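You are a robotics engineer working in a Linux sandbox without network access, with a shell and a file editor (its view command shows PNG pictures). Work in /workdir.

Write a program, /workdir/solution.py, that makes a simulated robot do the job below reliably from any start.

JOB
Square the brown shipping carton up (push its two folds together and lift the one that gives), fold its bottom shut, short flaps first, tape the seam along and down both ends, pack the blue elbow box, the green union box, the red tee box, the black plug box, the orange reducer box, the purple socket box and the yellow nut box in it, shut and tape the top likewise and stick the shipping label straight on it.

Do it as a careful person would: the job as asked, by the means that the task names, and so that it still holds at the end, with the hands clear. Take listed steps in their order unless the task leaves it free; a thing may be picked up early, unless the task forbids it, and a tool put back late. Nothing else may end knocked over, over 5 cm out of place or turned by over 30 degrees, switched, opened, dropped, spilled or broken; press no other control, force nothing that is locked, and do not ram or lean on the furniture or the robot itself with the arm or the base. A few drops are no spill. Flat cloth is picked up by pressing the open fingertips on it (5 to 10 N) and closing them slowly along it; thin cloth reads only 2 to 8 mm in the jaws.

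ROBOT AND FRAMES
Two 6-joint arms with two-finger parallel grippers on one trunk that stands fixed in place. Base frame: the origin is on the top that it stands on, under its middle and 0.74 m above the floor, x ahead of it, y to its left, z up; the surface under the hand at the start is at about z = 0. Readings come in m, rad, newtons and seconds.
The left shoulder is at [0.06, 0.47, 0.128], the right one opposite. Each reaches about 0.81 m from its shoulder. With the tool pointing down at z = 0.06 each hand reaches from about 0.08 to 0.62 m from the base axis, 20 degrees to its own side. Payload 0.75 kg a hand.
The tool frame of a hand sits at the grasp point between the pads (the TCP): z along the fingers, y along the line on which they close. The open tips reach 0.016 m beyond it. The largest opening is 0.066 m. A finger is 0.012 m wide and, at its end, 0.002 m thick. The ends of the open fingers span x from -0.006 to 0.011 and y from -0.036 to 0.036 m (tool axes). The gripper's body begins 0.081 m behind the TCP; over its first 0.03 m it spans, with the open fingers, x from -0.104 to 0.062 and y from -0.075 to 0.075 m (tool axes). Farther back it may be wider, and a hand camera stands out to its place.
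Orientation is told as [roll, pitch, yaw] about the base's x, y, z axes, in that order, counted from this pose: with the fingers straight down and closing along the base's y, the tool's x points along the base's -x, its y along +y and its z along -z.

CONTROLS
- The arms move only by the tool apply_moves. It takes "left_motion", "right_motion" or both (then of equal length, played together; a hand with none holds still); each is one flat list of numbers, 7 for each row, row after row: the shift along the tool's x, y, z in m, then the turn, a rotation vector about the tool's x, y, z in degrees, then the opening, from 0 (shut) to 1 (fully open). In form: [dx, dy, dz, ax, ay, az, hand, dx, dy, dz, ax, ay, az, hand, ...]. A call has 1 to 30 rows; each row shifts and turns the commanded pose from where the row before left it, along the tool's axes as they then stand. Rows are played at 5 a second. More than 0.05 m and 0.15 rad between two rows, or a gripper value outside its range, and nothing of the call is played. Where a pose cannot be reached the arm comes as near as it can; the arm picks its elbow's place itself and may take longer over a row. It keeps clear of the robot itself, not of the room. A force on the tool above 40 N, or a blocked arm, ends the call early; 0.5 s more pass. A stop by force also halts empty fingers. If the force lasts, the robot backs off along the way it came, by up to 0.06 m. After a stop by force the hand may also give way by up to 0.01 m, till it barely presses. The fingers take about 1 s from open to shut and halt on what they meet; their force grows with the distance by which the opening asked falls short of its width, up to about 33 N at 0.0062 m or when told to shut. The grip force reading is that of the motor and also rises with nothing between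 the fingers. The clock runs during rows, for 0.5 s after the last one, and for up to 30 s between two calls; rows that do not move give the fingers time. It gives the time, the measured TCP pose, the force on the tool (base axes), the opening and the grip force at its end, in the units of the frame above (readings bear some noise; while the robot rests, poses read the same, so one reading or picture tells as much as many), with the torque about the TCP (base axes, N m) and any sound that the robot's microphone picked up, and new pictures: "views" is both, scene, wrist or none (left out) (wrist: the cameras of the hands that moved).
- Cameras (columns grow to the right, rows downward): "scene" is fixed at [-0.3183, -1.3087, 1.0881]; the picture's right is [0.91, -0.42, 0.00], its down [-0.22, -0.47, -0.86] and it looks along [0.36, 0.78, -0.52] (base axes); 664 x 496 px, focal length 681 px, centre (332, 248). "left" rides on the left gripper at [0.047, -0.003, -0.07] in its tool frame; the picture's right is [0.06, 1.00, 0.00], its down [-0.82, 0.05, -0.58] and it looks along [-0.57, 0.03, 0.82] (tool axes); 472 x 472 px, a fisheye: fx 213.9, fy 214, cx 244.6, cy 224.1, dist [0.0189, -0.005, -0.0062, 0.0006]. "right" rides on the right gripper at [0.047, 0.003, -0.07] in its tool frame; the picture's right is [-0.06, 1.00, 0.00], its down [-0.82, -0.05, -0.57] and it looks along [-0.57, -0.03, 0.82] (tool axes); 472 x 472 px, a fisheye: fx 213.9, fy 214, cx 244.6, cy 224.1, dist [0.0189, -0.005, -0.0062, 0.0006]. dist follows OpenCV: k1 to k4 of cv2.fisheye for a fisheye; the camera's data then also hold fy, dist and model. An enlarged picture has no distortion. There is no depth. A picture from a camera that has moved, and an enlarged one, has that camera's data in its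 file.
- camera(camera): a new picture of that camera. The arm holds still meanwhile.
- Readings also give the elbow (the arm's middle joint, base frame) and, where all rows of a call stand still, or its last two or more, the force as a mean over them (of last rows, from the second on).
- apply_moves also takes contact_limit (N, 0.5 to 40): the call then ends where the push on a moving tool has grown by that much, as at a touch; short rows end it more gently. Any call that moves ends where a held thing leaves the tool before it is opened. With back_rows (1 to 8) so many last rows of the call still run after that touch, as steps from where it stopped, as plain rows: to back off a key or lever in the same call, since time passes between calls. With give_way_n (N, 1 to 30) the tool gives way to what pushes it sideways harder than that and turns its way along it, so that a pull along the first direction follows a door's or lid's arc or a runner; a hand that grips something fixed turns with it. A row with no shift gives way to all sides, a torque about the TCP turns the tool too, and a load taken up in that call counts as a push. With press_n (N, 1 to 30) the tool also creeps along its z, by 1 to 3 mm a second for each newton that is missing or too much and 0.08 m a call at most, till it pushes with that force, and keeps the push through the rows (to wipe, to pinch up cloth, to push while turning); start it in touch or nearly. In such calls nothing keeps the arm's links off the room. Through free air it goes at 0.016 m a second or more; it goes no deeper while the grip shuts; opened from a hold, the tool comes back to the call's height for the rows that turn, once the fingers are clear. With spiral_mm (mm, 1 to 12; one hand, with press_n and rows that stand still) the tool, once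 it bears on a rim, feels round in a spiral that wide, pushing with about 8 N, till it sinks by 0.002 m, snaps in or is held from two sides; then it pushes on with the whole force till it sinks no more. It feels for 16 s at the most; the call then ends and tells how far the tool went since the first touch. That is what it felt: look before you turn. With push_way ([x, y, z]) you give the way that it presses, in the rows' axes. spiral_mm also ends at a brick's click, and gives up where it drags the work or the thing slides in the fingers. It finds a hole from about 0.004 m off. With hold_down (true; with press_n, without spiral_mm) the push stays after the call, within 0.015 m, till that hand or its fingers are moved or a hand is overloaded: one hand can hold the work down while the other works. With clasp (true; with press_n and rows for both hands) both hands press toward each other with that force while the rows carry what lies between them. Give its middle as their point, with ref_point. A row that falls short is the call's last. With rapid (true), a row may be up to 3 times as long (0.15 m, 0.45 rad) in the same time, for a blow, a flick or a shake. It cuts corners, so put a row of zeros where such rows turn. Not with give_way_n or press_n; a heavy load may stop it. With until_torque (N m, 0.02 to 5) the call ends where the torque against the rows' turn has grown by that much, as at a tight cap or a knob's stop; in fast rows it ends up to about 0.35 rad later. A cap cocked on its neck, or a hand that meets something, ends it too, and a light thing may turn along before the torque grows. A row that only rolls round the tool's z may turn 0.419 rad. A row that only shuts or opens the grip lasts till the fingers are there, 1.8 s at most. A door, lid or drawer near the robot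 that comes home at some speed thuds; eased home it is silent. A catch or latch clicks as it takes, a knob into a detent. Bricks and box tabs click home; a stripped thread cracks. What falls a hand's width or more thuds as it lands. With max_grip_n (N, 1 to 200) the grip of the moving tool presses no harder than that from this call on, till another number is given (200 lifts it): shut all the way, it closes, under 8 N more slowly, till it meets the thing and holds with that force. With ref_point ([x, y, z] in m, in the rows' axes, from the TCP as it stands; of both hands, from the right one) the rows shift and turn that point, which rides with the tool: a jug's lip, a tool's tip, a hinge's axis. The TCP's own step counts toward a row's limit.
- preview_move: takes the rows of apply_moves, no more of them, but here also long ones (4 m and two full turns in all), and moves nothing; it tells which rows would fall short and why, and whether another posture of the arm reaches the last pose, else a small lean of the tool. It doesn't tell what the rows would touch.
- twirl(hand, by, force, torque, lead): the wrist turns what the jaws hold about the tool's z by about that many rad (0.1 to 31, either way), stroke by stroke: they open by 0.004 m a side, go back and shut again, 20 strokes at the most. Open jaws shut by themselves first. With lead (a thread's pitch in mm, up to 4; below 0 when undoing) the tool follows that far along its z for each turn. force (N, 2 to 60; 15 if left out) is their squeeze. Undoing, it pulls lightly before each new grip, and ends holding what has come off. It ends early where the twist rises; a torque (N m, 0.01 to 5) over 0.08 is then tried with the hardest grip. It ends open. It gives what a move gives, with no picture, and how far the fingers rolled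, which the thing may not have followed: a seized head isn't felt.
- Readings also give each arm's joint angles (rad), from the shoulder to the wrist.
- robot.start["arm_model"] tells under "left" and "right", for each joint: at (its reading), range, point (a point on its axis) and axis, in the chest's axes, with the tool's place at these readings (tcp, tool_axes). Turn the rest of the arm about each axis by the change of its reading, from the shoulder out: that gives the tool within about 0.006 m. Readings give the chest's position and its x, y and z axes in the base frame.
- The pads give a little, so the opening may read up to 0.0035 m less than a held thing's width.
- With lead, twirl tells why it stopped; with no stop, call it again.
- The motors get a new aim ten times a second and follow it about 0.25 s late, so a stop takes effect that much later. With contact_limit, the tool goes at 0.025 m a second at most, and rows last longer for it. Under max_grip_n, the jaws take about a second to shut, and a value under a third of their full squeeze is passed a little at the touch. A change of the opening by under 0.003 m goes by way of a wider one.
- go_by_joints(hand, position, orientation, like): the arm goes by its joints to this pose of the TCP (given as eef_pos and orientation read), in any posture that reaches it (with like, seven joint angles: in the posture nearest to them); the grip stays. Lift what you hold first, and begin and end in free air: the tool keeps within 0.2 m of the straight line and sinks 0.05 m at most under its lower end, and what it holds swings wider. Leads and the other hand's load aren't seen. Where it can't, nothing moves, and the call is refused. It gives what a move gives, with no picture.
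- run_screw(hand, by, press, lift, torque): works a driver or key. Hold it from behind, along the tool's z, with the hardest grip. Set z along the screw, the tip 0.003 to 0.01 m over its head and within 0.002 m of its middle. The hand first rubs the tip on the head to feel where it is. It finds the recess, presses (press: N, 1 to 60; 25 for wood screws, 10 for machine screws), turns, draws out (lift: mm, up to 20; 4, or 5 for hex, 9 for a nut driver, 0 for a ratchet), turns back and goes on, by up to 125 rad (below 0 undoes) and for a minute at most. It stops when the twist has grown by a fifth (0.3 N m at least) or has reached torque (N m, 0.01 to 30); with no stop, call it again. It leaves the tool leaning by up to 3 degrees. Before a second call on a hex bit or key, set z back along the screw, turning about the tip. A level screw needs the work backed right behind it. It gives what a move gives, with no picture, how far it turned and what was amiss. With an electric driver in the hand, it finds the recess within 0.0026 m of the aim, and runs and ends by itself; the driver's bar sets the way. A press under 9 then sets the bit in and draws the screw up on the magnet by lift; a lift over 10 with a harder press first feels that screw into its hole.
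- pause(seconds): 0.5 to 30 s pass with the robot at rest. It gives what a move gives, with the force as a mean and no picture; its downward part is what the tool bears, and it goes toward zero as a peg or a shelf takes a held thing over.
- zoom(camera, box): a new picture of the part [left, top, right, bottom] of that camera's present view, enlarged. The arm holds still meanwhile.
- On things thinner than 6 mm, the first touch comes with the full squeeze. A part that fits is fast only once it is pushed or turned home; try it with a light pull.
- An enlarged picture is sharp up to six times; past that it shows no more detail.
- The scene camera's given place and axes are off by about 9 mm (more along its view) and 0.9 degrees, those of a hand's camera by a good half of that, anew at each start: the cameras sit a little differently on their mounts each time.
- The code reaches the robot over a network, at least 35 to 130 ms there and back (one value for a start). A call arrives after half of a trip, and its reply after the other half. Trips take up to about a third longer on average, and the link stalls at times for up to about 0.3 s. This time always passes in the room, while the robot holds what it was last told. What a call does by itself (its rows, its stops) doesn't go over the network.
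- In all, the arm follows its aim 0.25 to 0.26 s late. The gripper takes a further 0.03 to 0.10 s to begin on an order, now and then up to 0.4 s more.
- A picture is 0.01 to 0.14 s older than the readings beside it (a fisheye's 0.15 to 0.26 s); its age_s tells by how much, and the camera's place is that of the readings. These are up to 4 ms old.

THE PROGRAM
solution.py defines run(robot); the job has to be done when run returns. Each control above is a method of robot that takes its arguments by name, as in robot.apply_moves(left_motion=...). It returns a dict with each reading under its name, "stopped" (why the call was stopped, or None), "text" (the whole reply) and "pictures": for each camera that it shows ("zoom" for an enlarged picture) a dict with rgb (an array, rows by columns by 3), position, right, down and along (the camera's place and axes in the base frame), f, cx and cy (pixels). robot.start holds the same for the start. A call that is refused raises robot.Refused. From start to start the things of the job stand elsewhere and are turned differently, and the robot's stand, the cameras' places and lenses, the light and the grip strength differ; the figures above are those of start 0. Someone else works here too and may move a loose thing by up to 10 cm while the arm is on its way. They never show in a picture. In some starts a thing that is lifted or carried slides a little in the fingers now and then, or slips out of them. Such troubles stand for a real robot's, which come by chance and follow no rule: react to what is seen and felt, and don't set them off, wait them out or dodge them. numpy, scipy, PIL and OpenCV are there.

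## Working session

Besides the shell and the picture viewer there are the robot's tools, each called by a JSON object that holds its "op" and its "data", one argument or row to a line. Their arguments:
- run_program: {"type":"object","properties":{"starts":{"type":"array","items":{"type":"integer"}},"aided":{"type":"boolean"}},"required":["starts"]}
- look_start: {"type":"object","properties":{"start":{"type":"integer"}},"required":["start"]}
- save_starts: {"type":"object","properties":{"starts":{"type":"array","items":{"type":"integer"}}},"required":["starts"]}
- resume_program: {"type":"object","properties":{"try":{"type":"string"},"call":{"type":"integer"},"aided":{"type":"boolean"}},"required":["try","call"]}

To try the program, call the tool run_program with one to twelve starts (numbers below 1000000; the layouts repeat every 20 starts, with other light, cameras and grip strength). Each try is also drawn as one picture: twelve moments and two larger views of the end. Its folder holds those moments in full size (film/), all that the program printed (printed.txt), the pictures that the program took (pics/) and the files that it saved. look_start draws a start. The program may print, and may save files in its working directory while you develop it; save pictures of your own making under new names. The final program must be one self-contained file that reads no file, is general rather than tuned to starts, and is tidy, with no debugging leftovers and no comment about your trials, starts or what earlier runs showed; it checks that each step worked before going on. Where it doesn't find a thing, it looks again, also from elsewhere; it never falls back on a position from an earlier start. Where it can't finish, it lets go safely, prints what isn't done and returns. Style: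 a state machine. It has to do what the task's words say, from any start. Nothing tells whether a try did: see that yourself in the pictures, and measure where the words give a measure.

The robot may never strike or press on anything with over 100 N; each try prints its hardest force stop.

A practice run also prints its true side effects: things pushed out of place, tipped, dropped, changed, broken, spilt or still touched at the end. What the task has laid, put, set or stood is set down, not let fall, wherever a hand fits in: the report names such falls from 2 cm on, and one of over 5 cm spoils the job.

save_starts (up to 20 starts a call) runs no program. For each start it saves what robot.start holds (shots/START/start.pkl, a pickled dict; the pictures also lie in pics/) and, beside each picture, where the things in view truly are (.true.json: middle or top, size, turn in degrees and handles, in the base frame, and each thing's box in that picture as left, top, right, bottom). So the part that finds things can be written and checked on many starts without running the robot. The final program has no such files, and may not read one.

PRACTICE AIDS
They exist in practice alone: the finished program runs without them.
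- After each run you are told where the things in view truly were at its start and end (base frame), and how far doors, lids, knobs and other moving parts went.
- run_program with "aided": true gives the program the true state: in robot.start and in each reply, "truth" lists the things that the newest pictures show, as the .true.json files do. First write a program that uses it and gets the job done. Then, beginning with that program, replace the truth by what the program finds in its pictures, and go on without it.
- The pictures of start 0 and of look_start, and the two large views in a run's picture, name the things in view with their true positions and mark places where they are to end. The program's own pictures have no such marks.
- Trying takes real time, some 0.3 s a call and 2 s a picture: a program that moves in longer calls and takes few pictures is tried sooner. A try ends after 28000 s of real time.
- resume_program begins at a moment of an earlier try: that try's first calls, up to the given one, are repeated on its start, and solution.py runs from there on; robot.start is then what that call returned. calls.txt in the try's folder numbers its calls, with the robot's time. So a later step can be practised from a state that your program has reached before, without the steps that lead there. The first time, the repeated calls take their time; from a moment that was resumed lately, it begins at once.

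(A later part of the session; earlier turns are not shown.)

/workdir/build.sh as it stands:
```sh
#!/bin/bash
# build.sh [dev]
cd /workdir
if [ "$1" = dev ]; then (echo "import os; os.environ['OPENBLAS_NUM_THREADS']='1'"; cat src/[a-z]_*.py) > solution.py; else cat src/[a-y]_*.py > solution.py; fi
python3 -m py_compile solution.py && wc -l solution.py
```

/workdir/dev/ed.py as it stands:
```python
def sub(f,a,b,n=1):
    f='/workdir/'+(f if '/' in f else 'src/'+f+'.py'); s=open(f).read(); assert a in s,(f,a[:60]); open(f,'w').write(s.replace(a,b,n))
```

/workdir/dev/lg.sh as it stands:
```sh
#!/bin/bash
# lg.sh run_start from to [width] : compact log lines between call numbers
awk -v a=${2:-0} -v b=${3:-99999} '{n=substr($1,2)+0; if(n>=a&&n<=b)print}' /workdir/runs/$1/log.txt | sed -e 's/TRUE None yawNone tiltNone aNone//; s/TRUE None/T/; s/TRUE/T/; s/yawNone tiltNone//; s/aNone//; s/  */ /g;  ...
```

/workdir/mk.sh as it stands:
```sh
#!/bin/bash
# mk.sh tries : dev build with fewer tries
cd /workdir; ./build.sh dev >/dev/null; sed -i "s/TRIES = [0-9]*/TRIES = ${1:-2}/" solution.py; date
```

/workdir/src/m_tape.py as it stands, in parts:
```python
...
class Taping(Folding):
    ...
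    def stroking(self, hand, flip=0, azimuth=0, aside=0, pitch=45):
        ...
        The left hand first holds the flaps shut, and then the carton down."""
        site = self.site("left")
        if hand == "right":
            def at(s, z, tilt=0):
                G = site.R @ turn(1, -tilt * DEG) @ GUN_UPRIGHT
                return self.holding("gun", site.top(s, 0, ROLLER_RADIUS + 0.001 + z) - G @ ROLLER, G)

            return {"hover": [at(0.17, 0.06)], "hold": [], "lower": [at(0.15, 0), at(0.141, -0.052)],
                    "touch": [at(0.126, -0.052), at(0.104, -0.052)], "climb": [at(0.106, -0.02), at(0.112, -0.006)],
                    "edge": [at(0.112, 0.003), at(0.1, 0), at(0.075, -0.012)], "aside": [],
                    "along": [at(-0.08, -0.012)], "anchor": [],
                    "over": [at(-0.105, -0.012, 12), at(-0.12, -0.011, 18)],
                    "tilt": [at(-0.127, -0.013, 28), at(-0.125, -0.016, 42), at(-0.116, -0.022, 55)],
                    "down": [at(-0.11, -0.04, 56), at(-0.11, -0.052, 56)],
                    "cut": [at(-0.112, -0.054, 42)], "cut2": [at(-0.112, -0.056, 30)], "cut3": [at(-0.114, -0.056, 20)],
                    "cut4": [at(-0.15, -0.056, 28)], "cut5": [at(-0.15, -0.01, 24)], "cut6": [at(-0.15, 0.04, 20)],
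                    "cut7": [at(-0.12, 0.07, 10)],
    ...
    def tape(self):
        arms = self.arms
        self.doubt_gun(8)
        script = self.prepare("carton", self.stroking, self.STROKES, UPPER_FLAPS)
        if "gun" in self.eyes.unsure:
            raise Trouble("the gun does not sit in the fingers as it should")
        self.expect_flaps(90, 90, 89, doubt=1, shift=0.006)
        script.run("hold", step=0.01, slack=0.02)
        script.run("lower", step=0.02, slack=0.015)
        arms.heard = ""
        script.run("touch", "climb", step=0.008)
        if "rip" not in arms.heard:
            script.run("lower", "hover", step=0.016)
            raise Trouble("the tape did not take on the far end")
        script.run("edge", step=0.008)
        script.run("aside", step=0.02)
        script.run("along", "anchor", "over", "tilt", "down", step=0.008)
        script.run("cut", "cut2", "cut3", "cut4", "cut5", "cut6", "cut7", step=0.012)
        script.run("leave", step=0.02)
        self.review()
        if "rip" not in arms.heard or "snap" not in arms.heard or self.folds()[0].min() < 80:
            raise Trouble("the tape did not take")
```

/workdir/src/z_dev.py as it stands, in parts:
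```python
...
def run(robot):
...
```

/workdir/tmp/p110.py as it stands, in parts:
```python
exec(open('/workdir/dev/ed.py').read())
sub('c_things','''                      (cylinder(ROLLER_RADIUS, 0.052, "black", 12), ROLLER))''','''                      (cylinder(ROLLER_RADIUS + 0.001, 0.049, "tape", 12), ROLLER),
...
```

```bash
cd /workdir; dev/lg.sh 068_start7 239 999 200
```

```text
#239 t441 ===== tape cpu 1 pics 0 real 0
#239 t441 go l 0.96 [0, 0, -50, 45] q[-1.1 0.4 0.9 0.1 1.3 -0.2] r 0.92 [] q[0.6 -0.1 1.9 -0.1 -0.7 0.1]
#246 t460 look rls 0.4s car 308/334 gun 110/173[-1,1,2] 
#246 t460 carton [352 -10 126] [-52 0 0] sk88 up[52 88 52 87] | T [353 -10 127] yaw-52.0 tilt90 a88 bB53 fB53 lB89 rB89
#247 t463 hold roller[167 15 57] rot[4 1 0] l[0 -1 11] w40 T [352 -10 126] yaw-52.0 tilt90 a87 bB90 fB90 lB90 rB90
#248 t465 lower roller[139 -1 -46] rot[0 1 0] r[2 0 -6] w22 T [352 -10 126] yaw-52.0 tilt90 a87 bB90 fB90 lB90 rB90
#249 t467 touch roller[127 3 -45] rot[1 -4 -1] r[6 -5 -2] w22 T [352 -10 126] yaw-52.0 tilt90 a87 bB90 fB90 lB90 rB90
#250 t468 climb roller[123 3 2] rot[1 -2 0] r[2 -3 -1] w22 T [352 -10 126] yaw-52.0 tilt90 a87 bB90 fB90 lB90 rB90
#251 t470 lower roller[140 2 -46] rot[1 0 0] r[1 0 -5] w22 T [352 -10 126] yaw-52.0 tilt90 a87 bB90 fB90 lB90 rB90
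#252 t473 hover roller[171 4 69] rot[1 0 -1] l[0 1 -1] w66 r[2 0 -1] w22 T [352 -10 127] yaw-52.0 tilt90 a88 bB53 fB53 lB89 rB89
#252 t473 TROUBLE tape:2612 < do_tape:2913 :: the tape did not take on the far end
#252 t473 ===== tape cpu 2 pics 3 real 80
#252 t473 go l 0.99 q[-1. -0.1 1.4 -0. 1.3 0. ]
#255 t475 look ls 2.6s car 356/374 gun 59/89[,0,-1,2] 
#255 t475 carton [351 -9 126] [-51 0 0] sk88 up[52 88 52 86] | T [352 -10 127] yaw-52.0 tilt90 a88 bB53 fB53 lB89
#255 t475 go l 0.99 [0, 0, -50, 45] q[-1.1 0.4 0.9 0.1 1.3 -0.2] r 1.00 [] q[0.6 -0.1 1.8 -0.1 -0.5 0.1]
#259 t480 look rls 0.4s car 309/336 gun 108/161[-1,-1,2] 
#259 t480 carton [351 -9 126] [-52 0 0] sk88 up[52 87 52 86] | T [352 -10 127] yaw-52.0 tilt90 a88 bB53 fB53 lB89 rB89
#260 t483 hold roller[172 4 74] rot[1 0 1] l[0 -1 12] w40 T [352 -10 126] yaw-52.0 tilt90 a88 bB90 fB90 lB90 rB90
#261 t485 lower roller[140 -2 -45] rot[0 0 0] r[0 -1 -5] w22 T [352 -10 126] yaw-52.0 tilt90 a88 bB90 fB90 lB90 rB90
#262 t487 touch roller[127 0 -45] rot[0 -5 0] r[5 -5 -2] w22 T [352 -10 126] yaw-52.0 tilt90 a88 bB90 fB90 lB90 rB90
#263 t489 climb roller[125 2 1] rot[1 -3 -1] r[2 -2 -2] w22 T [352 -10 126] yaw-52.0 tilt90 a88 bB90 fB90 lB90 rB90
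#264 t491 lower roller[139 2 -46] rot[1 1 0] r[1 -1 -5] w22 T [352 -10 126] yaw-52.0 tilt90 a88 bB90 fB90 lB90 rB90
#265 t493 hover roller[171 8 66] rot[2 0 0] l[-1 -1 0] w66 r[1 0 -3] w22 T [351 -10 127] yaw-52.0 tilt90 a88 bB53 fB53 lB89 rB89
#265 t493 TROUBLE tape:2612 < do_tape:2913 :: the tape did not take on the far end
#265 t493 END cpu 6 pics 8 real 131 {'tape (bottom)': 2}
```

View /workdir/runs/068_start7/film.png

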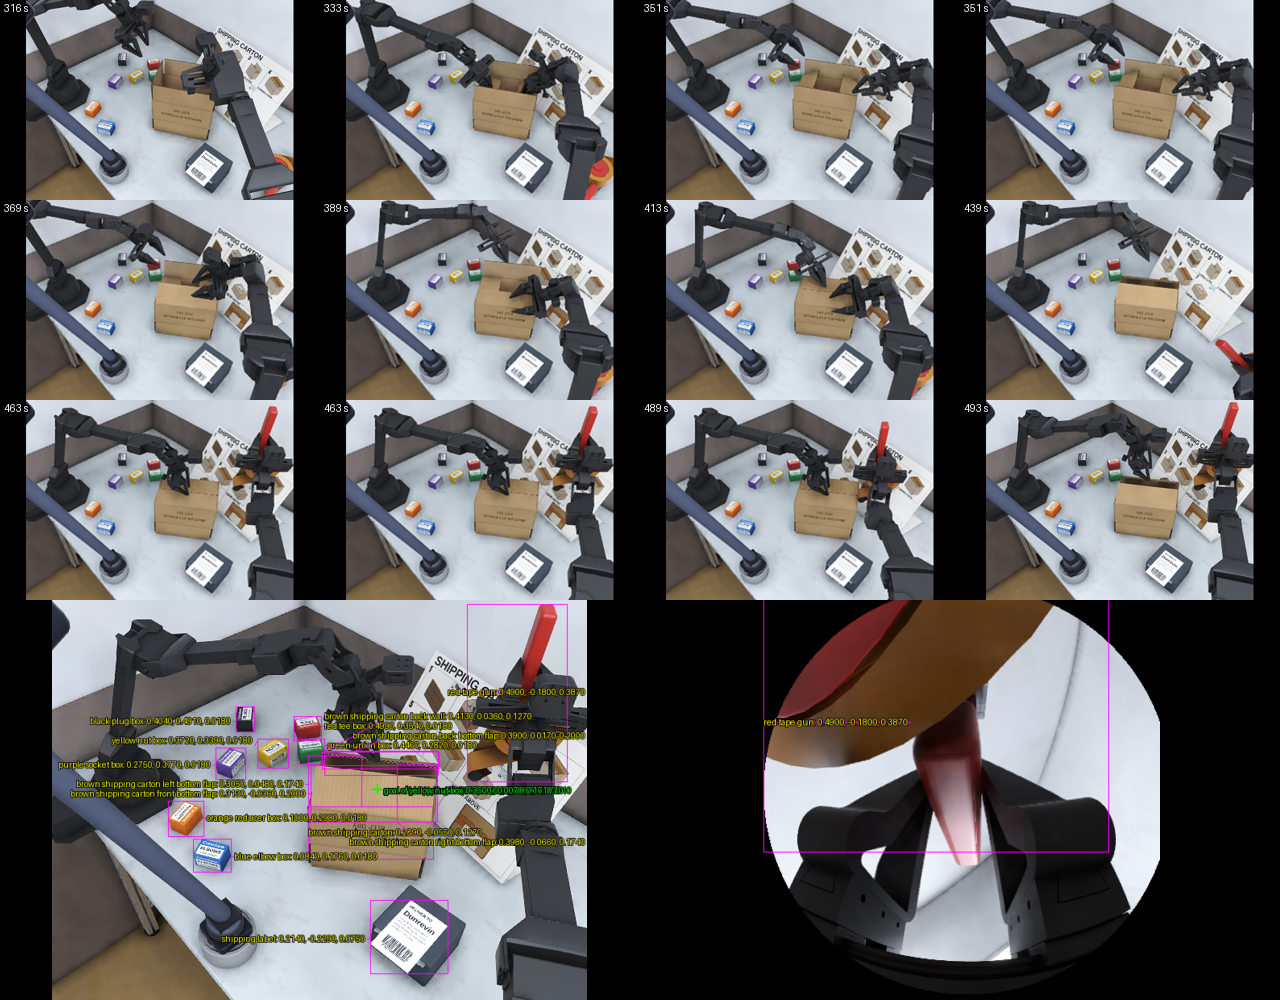

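```bash
cd /workdir; cat dev/gunlib.py; cat dev/e22.py | head -60; ls runs | grep -E "^04[2-6]"
```

```text
ROLLER=np.array([0.1415,-0.0495,0]); GRIP=np.array([-0.05,-0.017,0])
def gunpose(g,Gexp):
    from scipy.optimize import least_squares
    h=np.array(g['handles'][0])-g['centre']
    def res(w):
        G=rv(w)@Gexp
        ext=np.abs(G[2])@np.array(g['size'])
        return [*((G@[-0.093,-0.017,0]-h)/0.0005),(np.degrees(np.arccos(G[2,2]))-g['tilt'])/0.3,(ext-(g['foot_top_z'][1]-g['foot_top_z'][0]))/0.0005,
            np.hypot(G[0,0],G[1,0])*np.sin(np.arctan2(G[1,0],G[0,0])-g['yaw']*D)/0.005,*(w/0.3),w@Gexp[:,0]/0.02]
    return np.array(g['centre']),rv(least_squares(res,np.zeros(3)).x)@Gexp
class Gun:
    def __init__(s,b): s.b=b; s.Rt=R0.copy(); s.t=R0.T@(ROLLER-GRIP)
    def true(s):
        g=s.b.truth().get('red tape gun'); p,R=s.b.pose('right')
        c,G=gunpose(g,R@s.Rt); return c+G@ROLLER,G
    def learn(s):
        P,G=s.true(); p,R=s.b.pose('right'); s.Rt=R.T@G; s.t=R.T@(P-p)
    def at(s,P,G):
        R=G@s.Rt.T; return (np.asarray(P)-R@s.t,R)
    def log(s,tag,U):
        b=s.b
        try: P,G=s.true(); x=(P.round(4),np.degrees(rlog(G@U.T)).round(1))
        except Exception: x=None
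        b.say(tag,'#%d'%b.r._n,x,(b.err('right')*1000).round(),b.last['right_width'],b.last['right_contact_force'],[l for l in b.last['text'].split('\n') if 'sound' in l or 'hear' in l],[n for n in b.truth() if 'tape' in n and 'gun' not in n])
    def pick(s,yawfix=-5,g=None):
        b=s.b; g=g or b.truth(b.r.camera(camera='scene'))['red tape gun']; G=Rz((g['yaw']+yawfix)*D); c=np.array([*g['centre'][:2],0.029])
        R=G@R0; P=c+Rz(g['yaw']*D)@GRIP
        b.hop('right',P+0.1*Z,R)
        b.mv(right=[(P+0.05*Z,R,0.7),(P,R,0.7),(P,R,0),(P,R,0)])
        b.mv(right=[(P+0.03*Z,R),(P+0.1*Z,Rx(35*D)@Ry(10*D)@R)],step=0.02)
U=np.column_stack([-Z,[1,0,0],[0,-1,0]])

def Ut(t,fwd=0): return rv(np.cross(Z,t)*fwd*D)@np.column_stack([-Z,-t,np.cross(Z,t)])
def holdpose(m,e1,s,f,dz=0,r=0.055,pitch=40,zh=0.1777):
    w,z=arcpt(f,r,0.003); R=frame(e1*np.cos(pitch*D)-Z*np.sin(pitch*D),np.cross(Z,e1))
    return (tip(m+(s-0.112)*e1+(zh+z+dz+0.004)*Z,R),R,min(1,(2*(0.077-w)-0.003)/0.066))
def glog(b,c,g,tag):
    c.true(); m=c.mid()*[1,1,0]; e1=unit(c.R[:,0]*[1,1,0]); e2=np.cross(Z,e1)
    try: P,G=g.true(); x='s%.0f w%.0f z%.0f'%((P-m)@e1*1000,(P-m)@e2*1000,P[2]*1000),np.degrees(np.array([e1,e2,Z])@rlog(G@Ut(-e1).T)).round()
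    except Exception: x=None
    T=b.truth()
    b.say(tag,'#%d'%b.r._n,(c.mid()*1000).round(),'u%.0f'%np.degrees(np.arctan2(e1[1],e1[0])),[c.flap.get(k) for k in ('front bottom','back bottom')],x,'r',(b.err('right')*1000).round(),'w%.1f'%(b.last['right_width']*1000),'l',(b.err('left')*1000).round(),[l for l in b.last['text'].split('\n') if not l.startswith(('left','right','chest','time'))],[n for n in T if 'tape' in n and 'gun' not in n])

def lookat(C,P,up=Z):
    a=unit(np.asarray(P)-C); y=unit(np.cross(a,up)); dn=np.cross(a,y); z=0.82*a-0.57*dn; R=frame(z,y)
    return np.asarray(C)-R@[0.047,0,-0.07],R
def pickB(b,g,centre,yaw,lam=25):
    G=Rz(yaw*D); grip=np.array([-0.053,-0.017,0]); P=np.array([*centre[:2],0.029])+G@grip; R=G@Ry(lam*D)@R0@FLIP
    q=ik('right',P,R); q[5]=np.clip(q[5],-2.99,2.99); sg=np.sign(q[5]); R1=fk('right',q)[1]; b.say('pick q',q,np.degrees(rlog(R1@R.T)))
    g.Rt=R.T@G; g.t=R.T@G@(ROLLER-grip); R=R1
    b.mv(right=[(None,None,0.7)]); b.hop('right',P-0.1*R[:,2],R,q)
    b.mv(right=[(P-0.04*R[:,2],R,0.7),(P,R,0.7),(P,R,0),(P,R,0)]); LOAD['right']=0.35
    Rr=max((rv(G[:,0]*k*40*D)@Ry(8*D)@R for k in (1,-1)),key=lambda M:margin(ik('right',P+0.06*Z,M,q))*(sg*ik('right',P+0.06*Z,M,q)[5]>0))
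    g.way=[(P+0.15*Z,Rr),(P+0.06*Z,Rr),(P+0.004*Z,R)]; g.qup=ik('right',*g.way[0],q)
    b.mv(right=g.way[::-1],step=0.015)
def stroke(b,c,g,top):
    m=c.mid()*[1,1,0]; e1=unit(c.R[:,0]*[1,1,0]); e2=np.cross(Z,e1); t=-e1; zt=top+0.012
    def go(*P,step=0.008):
        b.mv(right=[g.at(m+s*e1+(zt+z)*Z,Ut(t,f)) for s,z,f in P],step=step,turn=0.07); glog(b,c,g,P[-1])
    b.hop2('right',*g.at(m+0.19*e1+(zt+0.06)*Z,Ut(t)),np.array([0.6,0,2,0,-0.7,0])); b.say(b.q['right'])
    H=lambda f,dz=0:holdpose(m,e1,0.11,f,dz,pitch=60,zh=top-0.002)
    b.mv(left=[(None,None,1)]); b.hop('left',*H(51,0.05)[:2])
    b.mv(left=[H(51,0.01),H(51),H(70),H(90),H(90,-0.012)],step=0.008); c.log('held','scene'); glog(b,c,g,'hover'); g.learn()
    go((0.16,0,0),(0.15,-0.052,0),step=0.02); g.learn(); save(b,c,'pre',g=(g.Rt,g.t,g.way,g.qup))
    go((0.126,-0.052,0),(0.104,-0.052,0)); go((0.106,-0.02,0)); go((0.112,-0.006,0)); go((0.112,0.003,0),(0.10,0,0),(0.075,-0.012,0)); b.zm(m+0.1*e1+(top-0.03)*Z,0.1)
    b.mv(left=[H(90,0.02),H(90,0.05)],step=0.02)
    A=m+0.02*e1+0.058*e2+top*Z; R=frame(aim(-100,45),e1); mg,F,q=best('left',[(tip(A+0.06*Z+0.04*e2,R),R),(tip(A,R),R)]); R=R@F
    b.hop('left',tip(A+0.06*Z+0.06*e2,R),R,q); b.mv(left=[(None,None,0)])
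    go((-0.08,-0.012,0))
    b.mv(left=[(tip(A+0.02*Z,R),),(tip(A-0.014*Z,R),)],step=0.012); c.log('anchor','scene'); save(b,c,'anchor',g=(g.Rt,g.t,g.way,g.qup))
    go((-0.105,-0.012,15)); go((-0.114,-0.008,35)); go((-0.116,-0.012,50)); go((-0.114,-0.03,58)); go((-0.112,-0.07,58))
    for f in (50,42,34,26):
        go((-0.112,-0.07,f))
        if 'snap' in b.last['text']: break
    go((-0.16,-0.06,40),(-0.16,0.04,20),(-0.05,0.1,0),step=0.02)
    b.mv(left=[(tip(A+0.06*Z,R),)]); b.hop('left',*lookat(np.array([0.3,0.28,0.28]),m-0.114*e1+(top-0.13)*Z))
    cam=b.r.camera(camera='left')['pictures']['left']; zoom_at(b,'left',cam,m-0.114*e1+(top-0.02)*Z,0.1)
def putback(b,g):
    b.hop2('right',*g.way[0],g.qup); b.mv(right=g.way[1:],step=0.015); LOAD['right']=0; p,R=g.way[-1]
    b.mv(right=[(p-0.004*Z,),(None,None,0.7),(None,None,0.7),(p-0.1*R[:,2],)],step=0.02); b.hop('right',np.array([0.3,-0.36,0.25]),R0)
def run(robot):
    b=Bot2(robot); c=Carton(b); more=load(b,c,'045_start4/anchor'); g=Gun(b); g.Rt,g.t,g.way,g.qup=more['g']; LOAD['right']=0.35; c.log('','scene'); top=0.1797
    m=c.mid()*[1,1,0]; e1=unit(c.R[:,0]*[1,1,0]); e2=np.cross(Z,e1); t=-e1; zt=top+0.012
    def go(*P,step=0.008):
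        b.mv(right=[g.at(m+s*e1+(zt+z)*Z,Ut(t,f)) for s,z,f in P],step=step,turn=0.07); glog(b,c,g,P[-1])
    go((-0.105,-0.012,12)); go((-0.12,-0.011,18)); go((-0.127,-0.013,28)); go((-0.125,-0.016,42)); go((-0.116,-0.022,55)); go((-0.11,-0.04,56)); go((-0.11,-0.07,56))
    for f in (50,42,34,26):
        go((-0.11,-0.07,f))
        if 'snap' in b.last['text']: break
    go((-0.16,-0.06,40),(-0.16,0.04,20),(-0.05,0.1,0),step=0.02)
    b.hop2('right',*g.way[0],g.qup)
    b.mv(left=[(b.des['left'][0]+0.07*Z,)],step=0.015); b.hop('left',*lookat(np.array([0.3,0.28,0.28]),m-0.114*e1+(top-0.13)*Z))
    cam=b.r.camera(camera='left')['pictures']['left']; zoom_at(b,'left',cam,m-0.114*e1+(top-0.02)*Z,0.1)
    putback(b,g); b.zm(c.mid()+0.05*Z,0.15); c.log('end','scene'); save(b,c,'taped')
042_start4
043_start4
044_start4
045_start4
046_start4
```

```bash
cd /workdir; cat src/f_arms.py
```

```text
# ---------------------------------------------------------------- moving the arms

Pose = collections.namedtuple("Pose", "p R opening", defaults=(None, None, None))
TIP_AT = np.array([0.003, 0, TIP])
GUN_FLATNESS = 0.48  # carried flatter than this, the gun twists out of true by its own weight


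def tip_pose(point, R, opening=None):
    """The pose that brings the middle of the fingertips to a point."""
    return Pose(point - R @ TIP_AT, R, opening)


def between(a, b, t):
    return Pose(a.p + t * (b.p - a.p), a.R @ rot(t * rotvec(a.R.T @ b.R)), b.opening)


def steps_between(a, b, step, angle):
    return max(1, int(np.ceil(max(norm(b.p - a.p) / step, norm(rotvec(a.R.T @ b.R)) / angle) - 1e-6)))


def joint_leg(a, b, step):
    """Postures from a to b; where the wrist straightens, it alone moves, since its roll is not defined there."""
    corners = [a, b]
    if a[4] * b[4] < 0:
        straight, bend = a + (b - a) * a[4] / (a[4] - b[4]), np.eye(6)[4] * np.sign(a[4])
        corners = [a, straight + min(0.2, abs(a[4])) * bend, straight - min(0.2, abs(b[4])) * bend, b]
    parts = [np.linspace(u, v, int(np.abs((v - u) * [2, 2, 1.7, 0.9, 1, 0.7]).max() / step) + 2)[1:]
             for u, v in zip(corners, corners[1:])]
    return np.vstack(parts)


class Room:
    """What one arm has to keep clear of."""

    def __init__(self, arms, hand, ignore=(), touch=(), other=True):
        """Things, or (thing, part) pairs, can be ignored; those to touch concern all but the fingers and their load."""
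        belief, self.hand = arms.belief, hand
        self.opening = max(arms.opening[hand], arms.width(hand))
        self.carried, self.base = arms.carried(hand), belief.base(hand)
        solids, self.touched = ARM_BASE[hand] + ARM_BASE[OTHER[hand]] + POLE + arms.keep_out, []
        for name in belief.things():
            if name not in belief.holder and name not in ignore:
                own = [solid for i, solid in enumerate(belief.solids([name])) if (name, i) not in ignore]
                self.touched += range(len(solids), len(solids) + len(own)) if name in touch else []
                solids = solids + own
        self.halves = np.array([solid.half for solid, _, _ in solids])
        self.axes = np.hstack([R for _, R, _ in solids])
        self.origins = np.concatenate([p @ R for _, R, p in solids])
        self.walls, self.has_gun = arms.walls, belief.held_by(hand) == "gun"
        self.other = arms.balls(OTHER[hand])[None] if other else None

    def balls(self, q, opening=None):
        balls = arm_balls(self.hand, q, self.opening if opening is None else opening, self.carried)
        balls[..., :3] = balls[..., :3] @ self.base[0].T + self.base[1]
        return balls

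    def gaps(self, q, opening=None, on_bench=False):
        """The least free space round the arm in each of an array of true postures."""
        balls = self.balls(q, opening)
        centres, radii = balls[..., :3], balls[..., 3]
        outside = np.abs(centres @ self.axes - self.origins).reshape(*radii.shape, -1, 3) - self.halves
        gaps = np.linalg.norm(np.maximum(outside, 0), axis=3) + np.minimum(outside.max(axis=3), 0) - radii[..., None]
        gaps[:, :UPPER_BALLS, :len(ARM_BASE[self.hand])] = 1
        gaps[:, :, :2 * len(ARM_BASE[self.hand]) + len(POLE)] -= 0.008
        gaps[:, FINGERS, self.touched] = gaps[:, LOAD, self.touched] = 1
        above = centres[..., 2] - radii
        if on_bench:
            above[:, FINGERS] = above[:, LOAD] = 1
        least = [gaps.min(axis=(1, 2)), above.min(axis=1),
                 ((self.walls - centres[..., :2]).min(axis=2) - radii).min(axis=1),
                 ball_gaps(balls[:, :ARM_BALLS - 2], balls[:, ARM_BALLS:])]
        if self.has_gun and not on_bench:
            flatness = np.abs(unit(centres[:, -1] - centres[:, -2])[:, 2])
            least.append(0.022 + 0.15 * (GUN_FLATNESS - flatness))
        if self.other is not None:
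            least.append(ball_gaps(balls, self.other))
        return np.min(least, axis=0)

    def route(self, start, goal, rng):
        """Corners of a clear path in joint space (a two-sided random tree, then shortened), or None."""
        end_gaps = self.gaps(np.array([start, goal]))

        def clear(a, b):
            q = joint_leg(a, b, 0.07)
            needed = np.minimum.reduce([np.full(len(q), 0.022)] + [
                gap - 0.002 + 0.03 * np.abs(q - end).max(axis=1) for end, gap in zip((start, goal), end_gaps)])
            return all((self.gaps(q[k::3]) >= needed[k::3]).all() for k in range(min(3, len(q))))

        def branch(tree, k):
            return (branch(tree, tree[k][1]) if k else []) + [tree[k][0]]

        def nearest(tree, q):
            return int(np.argmin([np.abs(node - q).sum() for node, _ in tree]))

        if clear(start, goal):
            return [start, goal]
        trees = [[(start, 0)], [(goal, 0)]]
        for k in range(700):
            tree, far = trees[k % 2], trees[1 - k % 2]
            aim = start + (goal - start) * rng.random() + rng.normal(size=6) * [0.5, 0.4, 0.4, 0.7, 0.7, 0.9] * (0.6 + k / 250)
            parent = nearest(tree, aim)
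            stride = aim - tree[parent][0]
            q = tree[parent][0] + stride * min(1, rng.choice([0.25, 0.6, 1.5]) / np.abs(stride).max())
            if joint_margin(q) < 0.08 or q[2] < 0.35 or abs(q[4]) < 0.2 or not clear(tree[parent][0], q):
                continue
            tree.append((q, parent))
            joint = nearest(far, q)
            if clear(q, far[joint][0]):
                path = branch(tree, len(tree) - 1) + branch(far, joint)[::-1]
                return self.shorten(path[::-1] if k % 2 else path, clear)
        return None

    @staticmethod
    def shorten(path, clear):
        short, i = [path[0]], 0
        while i < len(path) - 1:
            i = next(j for j in range(len(path) - 1, i, -1) if j == i + 1 or clear(path[i], path[j]))
            short.append(path[i])
        for _ in range(2):
            for i in range(1, len(short) - 1):
                q = (2 * short[i] + short[i - 1] + short[i + 1]) / 4
                if abs(q[4]) > 0.2 and clear(short[i - 1], q) and clear(q, short[i + 1]):
                    short[i] = q
        return short


Choice = collections.namedtuple("Choice", "score start postures openings option")


class Arms:
    """Moves the true hands: the reading errors and the joints' lag are allowed for."""

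    def __init__(self, robot, belief):
        self.robot, self.belief, self.reply = robot, belief, robot.start
        self.rng = np.random.default_rng(0)
        self.walls, self.keep_out = np.array([0.665, 0.585]), []
        self.opening = {h: min(FULL_OPENING, self.reply[h + "_width"]) for h in HANDS}
        self.command, self.aim, self.way, self.adrift = {}, {}, {}, set()
        self.heard, self.held_width = "", {}
        self.take(self.reply)
        for h in HANDS:
            self.start_from_reading(h)

    def take(self, reply):
        self.reply = {k: v for k, v in reply.items() if k != "pictures"}
        self.heard += reply.get("text") or ""
        for h in HANDS:
            joints = read_joints(reply, h)
            exact = inverse(h, *read_pose(reply, h), joints)
            self.belief.note_posture(h, joints if exact is None or np.abs(exact - joints).max() > 0.02 else exact)
            self.belief.set(h + " fingers", [max(0, reply[h + "_width"])], [0.0003])

    def settle(self, hand, picture):
        """A hand camera's picture tells where the arm has come to rest."""
        R = frame(picture["along"], np.array(picture["down"], float)) @ CAMERA_AXES[hand].T
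        q = inverse(hand, np.array(picture["position"]) - R @ CAMERA_AT[hand], R, self.belief.read[hand])
        if q is not None and np.abs(q - self.belief.read[hand]).max() < 0.2:
            self.belief.note_posture(hand, q)

    def start_from_reading(self, hand):
        self.command[hand] = read_pose(self.reply, hand)
        self.aim[hand], self.way[hand] = self.belief.read[hand].copy(), np.zeros(6)
        self.adrift.add(hand)

    def width(self, hand):
        return self.reply[hand + "_width"]

    def posture(self, hand):
        """The true posture that an arm aims at."""
        return self.aim[hand] + self.belief.joint_error(hand, self.aim[hand])

    def pose_of(self, hand, q):
        p, R = forward(hand, q)
        base_R, base_p = self.belief.base(hand)
        return Pose(base_R @ p + base_p, base_R @ R, self.opening[hand])

    def pose(self, hand):
        return self.pose_of(hand, self.posture(hand))

    def held_back(self, hand):
        """Where the TCP is less where it aims: a few millimetres in free air, more against something."""
        return forward(hand, self.belief.read[hand])[0] - forward(hand, self.aim[hand])[0]

    def postures_for(self, hand, pose):
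        base_R, base_p = self.belief.base(hand)
        return postures(hand, (pose.p - base_p) @ base_R, base_R.T @ pose.R)

    def solve(self, hand, pose, near):
        q = min(self.postures_for(hand, pose), key=lambda q: np.abs(q - near).sum(), default=None)
        return None if q is None or np.abs(q - near).max() > 1.6 else q

    def carried(self, hand):
        """Balls round what a hand holds, in its tool frame."""
        balls = []
        for name, holder in self.belief.holder.items():
            if holder == hand and name in CARRIED_BALLS:
                state, own = self.belief[name], CARRIED_BALLS[name]
                balls.append(np.column_stack([state[:3] + own[:, :3] @ attitude(state).T, own[:, 3]]))
        return balls

    def balls(self, hand):
        balls = arm_balls(hand, self.belief.true_joints(hand), self.width(hand), self.carried(hand))[0]
        base_R, base_p = self.belief.base(hand)
        balls[:, :3] = balls[:, :3] @ base_R.T + base_p
        return balls

    def limit_margin(self, hand, q):
        """Room to the joints' limits and to a stretched elbow, for true postures."""
        q = np.atleast_2d(q) - self.belief[hand][OFFSET]
        return min(joint_margin(q).min(), q[:, 2].min() - 0.3)

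    def rate(self, hand, options, room, least=0.001):
        """All usable ways to play one of the options (cost, poses, ...), the best first."""
        choices, here = [], self.posture(hand)
        for option in options:
            cost, poses = option[:2]
            openings = np.array([pose.opening or 0.0 for pose in poses])
            if self.belief.held_by(hand):
                openings = np.maximum(openings, self.width(hand))
            for start in self.postures_for(hand, poses[0]):
                path = [start]
                for pose in poses[1:]:
                    path.append(self.solve(hand, pose, path[-1]))
                    if path[-1] is None:
                        break
                else:
                    path = np.array(path)
                    margin = min(self.limit_margin(hand, path), np.abs(path[:, 4]).min() - 0.06)
                    gap = room.gaps(path, openings, on_bench=True).min() if margin > 0.03 else -1
                    if gap > least:
                        score = min(margin / 0.2, gap / 0.02, 1) - cost - 0.01 * np.abs(start - here).sum()
                        choices.append(Choice(score, start, path, openings, option))
        return sorted(choices, key=lambda choice: -choice.score)

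    def choose(self, options, ignore=(), touch=(), other=True):
        """The best choice for each hand that has options; two hands' poses are paired off and must stay apart."""
        rooms = {h: Room(self, h, ignore, touch, other=other and len(options) == 1) for h in options}
        choices = {h: self.rate(h, options[h], rooms[h])[:10] for h in options}
        for h in options:
            if not choices[h]:
                raise Trouble(f"the {h} arm has no way to do this")
        if len(options) == 1:
            return {h: choices[h][0] for h in options}
        pairs, solid = [], slice(LOAD.start if "label" in self.belief.holder else None)
        for pair in itertools.product(*(choices[h] for h in HANDS)):
            gap = ball_gaps(*(rooms[h].balls(c.postures, c.openings)[:, solid] for h, c in zip(HANDS, pair))).min()
            if gap > 0:
                scores = [c.score for c in pair]
                pairs.append((min(scores) + 0.3 * max(scores) + 0.6 * min(1, gap / 0.015), pair))
        if not pairs:
            raise Trouble("the arms have no way to do this together")
        return dict(zip(HANDS, max(pairs, key=lambda scored: scored[0])[1]))

    def play(self, plans, **options):
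        """Run rows of (true posture, opening) for one or both hands. Tells whether they ran to their end."""
        count = max(len(plan) for plan in plans.values())
        rows, ways = [], {h: self.way[h] for h in plans}
        last = {h: (Pose(*self.command[h]), self.aim[h]) for h in plans}
        for k in range(count):
            row = {}
            for h, plan in plans.items():
                q, opening = plan[min(k, len(plan) - 1)]
                aim = q - self.belief.joint_error(h, q - self.belief[h][OFFSET])
                ways[h] = np.clip(ways[h] + (aim - last[h][1]) / 0.002, -1, 1)
                lag = joint_lag(gravity_torques(h, aim, self.belief.load[h]), ways[h])
                row[h] = Pose(*forward(h, aim - lag), opening), aim, ways[h]
            parts = max(steps_between(last[h][0], row[h][0], 0.047, 0.145) for h in plans)
            rows += [{h: (between(last[h][0], row[h][0], i / parts), *row[h][1:]) for h in plans}
                     for i in range(1, parts + 1)]
            last = row
        for first in range(0, len(rows), 30):
            motions = {h + "_motion": [] for h in plans}
            for row in rows[first:first + 30]:
                for h, (pose, self.aim[h], self.way[h]) in row.items():
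                    p, R = self.command[h]
                    numbers = np.r_[(pose.p - p) @ R, rotvec(R.T @ pose.R) / DEG, np.clip(pose.opening / FULL_OPENING, 0, 1)]
                    motions[h + "_motion"] += np.round(numbers, 7).tolist()
                    self.command[h], self.opening[h] = pose[:2], pose.opening
            self.take(self.robot.apply_moves(views="none", **motions, **options))
            astray = [h for h in plans if norm(self.held_back(h)) > 0.06
                      or np.abs(self.belief.read[h] - self.aim[h]).max() > 0.6]
            if self.reply["stopped"] or astray:
                for h in plans:
                    self.start_from_reading(h)
                self.check_loads()
                return False
        self.check_loads()
        return True

    def hold(self, name, hand, spread):
        self.belief.take_up(name, hand, spread)
        self.held_width[hand] = self.width(hand)

    def check_loads(self):
        for h in HANDS:
            name = self.belief.held_by(h)
            if name and self.width(h) < self.held_width[h] - 0.012:
                raise Slipped(name)

    def follow(self, step=0.02, must=True, **paths):
        """Move on straight lines through true poses; both hands' lists are played stage by stage together."""
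        now = {h: self.pose(h) for h in paths}
        near = {h: self.posture(h) for h in paths}
        plans = {h: [] for h in paths}
        for stage in itertools.zip_longest(*paths.values(), fillvalue=Pose()):
            goals = {h: Pose(*(old if new is None else new for old, new in zip(now[h], pose)))
                     for h, pose in zip(paths, stage)}
            count = max(steps_between(now[h], goals[h], step, 0.04 + 3.5 * step) for h in paths)
            for h in paths:
                for i in range(1, count + 1):
                    pose = between(now[h], goals[h], i / count)
                    near[h] = self.solve(h, pose, near[h])
                    if near[h] is None or joint_margin(near[h] - self.belief[h][OFFSET]) < 0.012:
                        raise Trouble(f"the {h} arm cannot follow the path")
                    plans[h].append((near[h], pose.opening))
            now = goals
        done = self.play(plans)
        if must and not done:
            raise Trouble("a move was stopped: " + str(self.reply["stopped"]))
        return done

    def grip(self, **openings):
        self.play({h: [(self.posture(h), opening)] * 2 for h, opening in openings.items()})

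    def pause(self, seconds):
        self.take(self.robot.pause(seconds=seconds))

    def regain(self, hand):
        """After a stop the robot's own aim is not known exactly; this sets it anew."""
        q = self.aim[hand]
        p, R = forward(hand, q - joint_lag(gravity_torques(hand, q, self.belief.load[hand]), np.zeros(6)))
        state = as_state(p, R @ FINGERS_DOWN)
        like = np.insert(q * ([-1, 1, 1, -1, 1, -1] if hand == "left" else 1), 2, 0)
        try:
            self.take(self.robot.go_by_joints(hand=hand, position=p.tolist(), orientation=state[[4, 5, 3]].tolist(),
                                              like=like.tolist()))
        except self.robot.Refused:
            return
        self.command[hand] = p, R
        self.adrift.discard(hand)
        if self.reply["stopped"]:
            self.start_from_reading(hand)

    def rows_along(self, hand, path, pace):
        dense = np.vstack([path[:1]] + [joint_leg(a, b, 0.02) for a, b in zip(path, path[1:])])
        elbow, _, tcp, frames = links(hand, dense)
        turned = np.linalg.norm(np.diff(frames[5], axis=0), axis=(1, 2)) / np.sqrt(2)
        effort = np.max([np.linalg.norm(np.diff(tcp, axis=0), axis=1) / 0.04, turned / 0.135,
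                         np.abs(np.diff(dense, axis=0)).max(axis=1) / 0.19], axis=0) / pace
        clock = np.r_[0, np.cumsum(effort)]
        count = int(clock[-1]) + 2
        speed = np.minimum(1, np.minimum(np.arange(count), np.arange(count)[::-1]) * 0.6 + 0.5)
        times = np.cumsum(speed) / speed.sum() * clock[-1]
        return np.column_stack([np.interp(times, clock, column) for column in dense.T])

    def travel(self, pace=1.0, ignore=(), **goals):
        """Bring one or both arms to true postures by planned paths that touch nothing."""
        for attempt in range(3):
            for h in goals:
                if h in self.adrift and Room(self, h, ignore).gaps(self.posture(h))[0] > 0.012:
                    self.regain(h)
            if all(self.run_plan(plan) for plan in self.plan(goals, pace, ignore)):
                short = [h for h in goals if norm(self.held_back(h)) > 0.012 + 0.03 * self.belief.load[h]]
                if not short:
                    return
                for h in short:
                    self.start_from_reading(h)
        raise Trouble("an arm did not arrive")

    def run_plan(self, plan):
        """Play rows of postures. Arms that meet something go back a little the way they came."""
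        plan = {h: np.vstack([self.posture(h), rows]) for h, rows in plan.items()}
        done = self.play({h: [(q, self.opening[h]) for q in rows[1:]] for h, rows in plan.items()})
        stopped = self.reply["stopped"]
        if stopped:
            reached = {h: np.abs(rows - self.posture(h)).sum(axis=1).argmin() for h, rows in plan.items()}
            self.play({h: [(q, self.opening[h]) for q in plan[h][:max(k, 1)][::-1][:4]] for h, k in reached.items()})
            if "upper arm" in stopped:
                self.walls[1] -= 0.01
            raise Trouble("an arm met something on its way")
        return done

    def plan(self, goals, pace, ignore):
        """Rows for the arms in turn, or for both at once where they stay well apart."""
        for order in itertools.permutations(goals):
            plans, rooms = {}, {}
            for h in order:
                rooms[h] = Room(self, h, ignore)
                if plans:
                    rooms[h].other = rooms[OTHER[h]].balls(goals[OTHER[h]])
                path = rooms[h].route(self.posture(h), goals[h], self.rng)
                if path is None:
                    break
                plans[h] = self.rows_along(h, np.array(path), pace)
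            else:
                if len(plans) == 2:
                    k = np.arange(max(len(rows) for rows in plans.values()))
                    gaps = ball_gaps(*(rooms[h].balls(plans[h][np.minimum(k, len(plans[h]) - 1)]) for h in HANDS))
                    if gaps.min() >= min(0.04, gaps[0], gaps[-1]):
                        return [plans]
                return [{h: plans[h]} for h in order]
        raise NoPath("no clear path")
```

```bash
cd /workdir; for r in 042 043 045 046; do echo == $r; ls runs/${r}_start4 | head -8 | tr '\n' ' '; grep -h "s1[0-9][0-9] \|s9[0-9] \|s7[0-9] \|rip\|snap" runs/${r}_start4/log*.txt | cut -c1-260 | head -14; done
```

```text
== 042
calls.txt film film.png log.txt mid.pkl pics printed.txt solution.py (0.118, 0.14, 10) #8 [310. -27. 126.] u-49 [88.4, 89.1] ('s128 w-3 z133', array([ -1., -12.,  -1.])) r [ 4. -2. -6.] w21.5 l [ 3. -0. 12.] [] []
(0.118, 0.17, 10) #9 [310. -27. 126.] u-49 [88.9, 89.6] ('s128 w-1 z160', array([ -1., -12.,  -0.])) r [  4.   0. -10.] w21.5 l [ 3. -0. 11.] [] []
(0.118, 0.19, 10) #10 [310. -27. 126.] u-49 [89.3, 89.9] ('s120 w1 z185', array([ -0., -11.,  -2.])) r [ 2.  1. -6.] w21.5 l [ 3. -0. 11.] [] []
(0.118, 0.205, 10) #11 [310. -27. 126.] u-49 [89.5, 90.0] ('s113 w0 z197', array([ -1., -10.,   0.])) r [ 1.  4. -9.] w21.5 l [ 3. -0. 11.] [] []
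(0.1, 0.205, 10) #13 [310. -27. 126.] u-49 [89.6, 90.0] ('s97 w1 z199', array([ -0., -10.,  -0.])) r [ 2.  0. -6.] w21.5 l [ 3. -0. 11.] [] []
(0.07, 0.18, 0) #15 [310. -26. 126.] u-49 [90.3, 90.3] ('s67 w3 z191', array([ 1.,  1., -1.])) r [ 3. -2.  7.] w21.5 l [ 3. -0. 10.] ['heard: rip'] []
(0.0, 0.18, 0) #20 [310. -26. 126.] u-49 [90.3, 90.3] ('s-4 w0 z190', array([-0.,  2., -1.])) r [ 1. -3.  8.] w21.5 l [-1.  1. -1.] ['heard: rip, rip'] []
(-0.06, 0.18, 0) #21 [310. -27. 126.] u-49 [90.3, 90.3] ('s-65 w2 z190', array([-0.,  2., -0.])) r [ 1. -2.  9.] w21.5 l [-1.  1. -1.] ['heard: rip'] []
== 043
calls.txt film film.png log.txt pics printed.txt solution.py wall.pkl (-0.095, 0.18, 10) #5 [310. -27. 126.] u-49 [90.3, 90.3] ('s-93 w2 z190', array([ -0., -10.,  -1.])) r [ 2. -4. 12.] w21.7 l [-1.  1. -1.] ['heard: rip, rip'] []
(-0.124, 0.118, 20) #21 [333. -56. 127.] u-52 [90.2, 90.2] ('s-164 w-12 z101', array([ -3., -20.,   3.])) r [ -1.   3. -13.] w21.7 l [-1.  1. -3.] ['heard: snap'] []
== 045
anchor.pkl calls.txt film film.png log.txt pics pre.pkl printed.txt hover #14 [309. -28. 126.] u-50 [88.6, 89.3] ('s191 w21 z249', array([ 5.,  5., -1.])) r [-0.  1. -6.] w21.8 l [-1. -3. 12.] [] []
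(0.15, -0.052, 0) #15 [309. -28. 126.] u-50 [89.5, 90.0] ('s150 w4 z134', array([-1.,  1.,  0.])) r [ 2. -1. -4.] w21.8 l [-1. -3. 11.] [] []
(0.104, -0.052, 0) #16 [309. -28. 126.] u-50 [89.6, 90.1] ('s126 w5 z136', array([-1., -4., -2.])) r [ 6. -4. -1.] w21.9 l [-1. -3. 11.] ['heard: rip'] []
(0.106, -0.02, 0) #17 [309. -28. 126.] u-50 [89.7, 90.1] ('s126 w5 z165', array([-1., -4., -1.])) r [ 6. -3. -3.] w21.9 l [-1. -3. 11.] ['heard: rip'] []
(0.112, -0.006, 0) #18 [309. -28. 126.] u-50 [89.7, 90.1] ('s116 w4 z185', array([-0.,  0.,  0.])) r [ 3. -1. -1.] w21.9 l [-1. -3. 10.] [] []
(0.075, -0.012, 0) #19 [309. -27. 126.] u-50 [90.2, 90.3] ('s76 w5 z190', array([ 1.,  1., -0.])) r [ 1. -5. 12.] w21.7 l [-2. -3. 10.] ['heard: rip'] []
(-0.08, -0.012, 0) #24 [309. -27. 126.] u-50 [90.3, 90.3] ('s-83 w6 z191', array([-0.,  1., -0.])) r [ 1. -4. 13.] w21.7 l [ 2.  1. -0.] ['heard: rip, rip, rip'] []
(-0.105, -0.012, 15) #27 [308. -28. 126.] u-50 [90.3, 90.3] ('s-101 w6 z190', array([ -1., -16.,  -0.])) r [ 1. -5. 18.] w21.7 l [ 2. -4. 19.] ['heard: rip'] []
(-0.112, -0.07, 58) #31 [308. -28. 126.] u-50 [90.3, 90.3] ('s-70 w16 z192', array([  4., -83.,  -2.])) r [-5.  0. 10.] w27.1 l [ 1. -4. 19.] ['heard: rip'] []
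(-0.05, 0.1, 0) #36 [310. -26. 126.] u-50 [90.2, 90.3] ('s-64 w1 z283', array([-2.,  2.,  0.])) r [ 2.  3. -6.] w21.8 l [ 1. -4. 19.] ['heard: snap'] []
== 046
calls.txt film film.png log.txt pics printed.txt solution.py taped.pkl (-0.105, -0.012, 12) #3 [308. -29. 126.] u-50 [90.2, 90.3] ('s-102 w2 z190', array([ -1., -12.,  -0.])) r [ 2. -5. 17.] w21.5 l [ 2. -4. 19.] ['heard: rip'] []
(-0.127, -0.013, 28) #5 [310. -28. 126.] u-50 [90.2, 90.3] ('s-126 w-2 z177', array([ -2., -29.,  -0.])) r [ 0. -1.  7.] w21.5 l [ 1. -4. 19.] ['heard: rip'] []
(-0.11, -0.04, 56) #8 [309. -28. 126.] u-50 [90.2, 90.3] ('s-127 w-8 z123', array([ -4., -52.,   2.])) r [-9.  2. -3.] w21.9 l [ 1. -5. 19.] ['heard: rip'] []
(-0.05, 0.1, 0) #14 [311. -33. 126.] u-49 [90.2, 90.2] ('s-67 w4 z283', array([-1.,  2., -1.])) r [ 2.  2. -6.] w21.9 l [ 0. -5. 19.] ['heard: snap'] []
```

```bash
cd /workdir; cat > tmp/p111.py <<'E'
exec(open('/workdir/dev/ed.py').read())
sub('m_tape','''"touch": [at(0.126, -0.052), at(0.104, -0.052)], "climb": [at(0.106, -0.02), at(0.112, -0.006)],''','''"touch": [at(0.126, -0.052), at(0.093, -0.052)], "climb": [at(0.094, -0.024)], "climb2": [at(0.1, -0.014), at(0.108, -0.005)],''')
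sub('m_tape','''script.run("edge", step=0.008)''','''script.run("climb2", "edge", step=0.008)''')
E
python3 tmp/p111.py; ./mk.sh 2
```

```text
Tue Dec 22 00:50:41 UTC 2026
```

{"op": "resume_program", "data": {
  "try": "067_start7",
  "call": 239,
  "aided": true
}}

```text
start 7: the program ran to its end; ended at 496 s after 26 calls; force stops 0; side effects: oc gun is still touched; picture: runs/069_start7/film.png
truly, at the start (base frame, m): brown shipping carton middle [0.316, 0.112, 0.002], turned -82.0 degrees; blue elbow box middle [0.144, 0.215, 0.018], turned -134.0 degrees; brown shipping carton inside top [0.272, 0.105, 0.079], turned -82.0 degrees; green union box middle [0.438, 0.267, 0.018], turned -160.0 degrees; red tee box middle [0.499, 0.354, 0.018], turned 154.0 degrees; black plug box middle [0.404, 0.491, 0.018], turned 49.0 degrees; orange reducer box middle [0.1, 0.298, 0.018], turned -158.0 degrees; purple socket box middle [0.275, 0.377, 0.018], turned 20.0 degrees; yellow nut box middle [0.305, 0.284, 0.018], turned -18.0 degrees; shipping label middle [0.214, -0.229, 0.075], turned -85.0 degrees; red tape gun middle [0.377, -0.402, 0.029], turned 4.0 degrees; label feeder middle [0.24, -0.227, 0.038], turned -85.0 degrees; brown shipping carton left wall middle [0.312, 0.146, 0.008], turned to 2.0 degrees (shut 90.0, open 0.0); brown shipping carton left bottom flap middle [0.228, 0.135, 0.008], turned to 0.0 degrees (shut 90.0, open 0.0); brown shipping carton left top flap middle [0.396, 0.158, 0.008], turned to 0.0 degrees (shut 90.0, open 0.0); brown shipping carton front bottom flap middle [0.229, 0.099, 0.002], turned to 0.0 degrees (shut 90.0, open 0.0)
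truly, at the end (base frame, m): brown shipping carton middle [0.289, -0.056, 0.127], turned -52.0 degrees; blue elbow box middle [0.084, 0.176, 0.018], turned -59.0 degrees; brown shipping carton inside top [0.349, -0.008, 0.171], turned -52.0 degrees; green union box middle [0.446, 0.282, 0.018], turned 150.0 degrees; red tee box middle [0.499, 0.354, 0.018], turned 154.0 degrees; black plug box middle [0.404, 0.491, 0.018], turned 49.0 degrees; orange reducer box middle [0.1, 0.298, 0.018], turned -158.0 degrees; purple socket box middle [0.275, 0.377, 0.018], turned 20.0 degrees; yellow nut box middle [0.372, 0.339, 0.018], turned 1.0 degrees; shipping label middle [0.214, -0.229, 0.075], turned -85.0 degrees; red tape gun middle [0.487, -0.18, 0.387], turned 42.0 degrees; brown shipping carton front bottom flap middle [0.312, -0.037, 0.2], turned to 52.7 degrees (shut 90.0, open 0.0); brown shipping carton back bottom flap middle [0.388, 0.017, 0.2], turned to 52.7 degrees (shut 90.0, open 0.0); brown shipping carton left bottom flap middle [0.304, 0.047, 0.174], turned to 88.5 degrees (shut 90.0, open 0.0); brown shipping carton right bottom flap middle [0.397, -0.067, 0.174], turned to 88.6 degrees (shut 90.0, open 0.0); brown shipping carton back wall middle [0.412, 0.036, 0.127], turned to 92.0 degrees (shut 90.0, open 0.0)
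truly, parts that move: brown shipping carton left wall turns from 90 (shut) to 0 (open) degrees: 2 at the start, 2 to 87.7 on the way, 87.7 at the end; brown shipping carton left bottom flap turns from 90 (shut) to 0 (open) degrees: 0 at the start, 0 to 89.8 on the way, 88.5 at the end; brown shipping carton left top flap turns from 90 (shut) to 0 (open) degrees: 0 at the start, 0 to 0 on the way, 0 at the end; brown shipping carton front bottom flap turns from 90 (shut) to 0 (open) degrees: 0 at the start, 0 to 90.1 on the way, 52.7 at the end; brown shipping carton back bottom flap turns from 90 (shut) to 0 (open) degrees: 52.8 at the start, 52.7 to 90.1 on the way, 52.7 at the end; brown shipping carton back wall turns from 90 (shut) to 0 (open) degrees: 92.5 at the start, 92 to 92.6 on the way, 92 at the end; brown shipping carton right bottom flap turns from 90 (shut) to 0 (open) degrees: 88.7 at the start, 88.6 to 89.8 on the way, 88.6 at the end
tape (bottom): the tape did not take on the far end
tape (bottom): the tape did not take on the far end
Not done: tape
```

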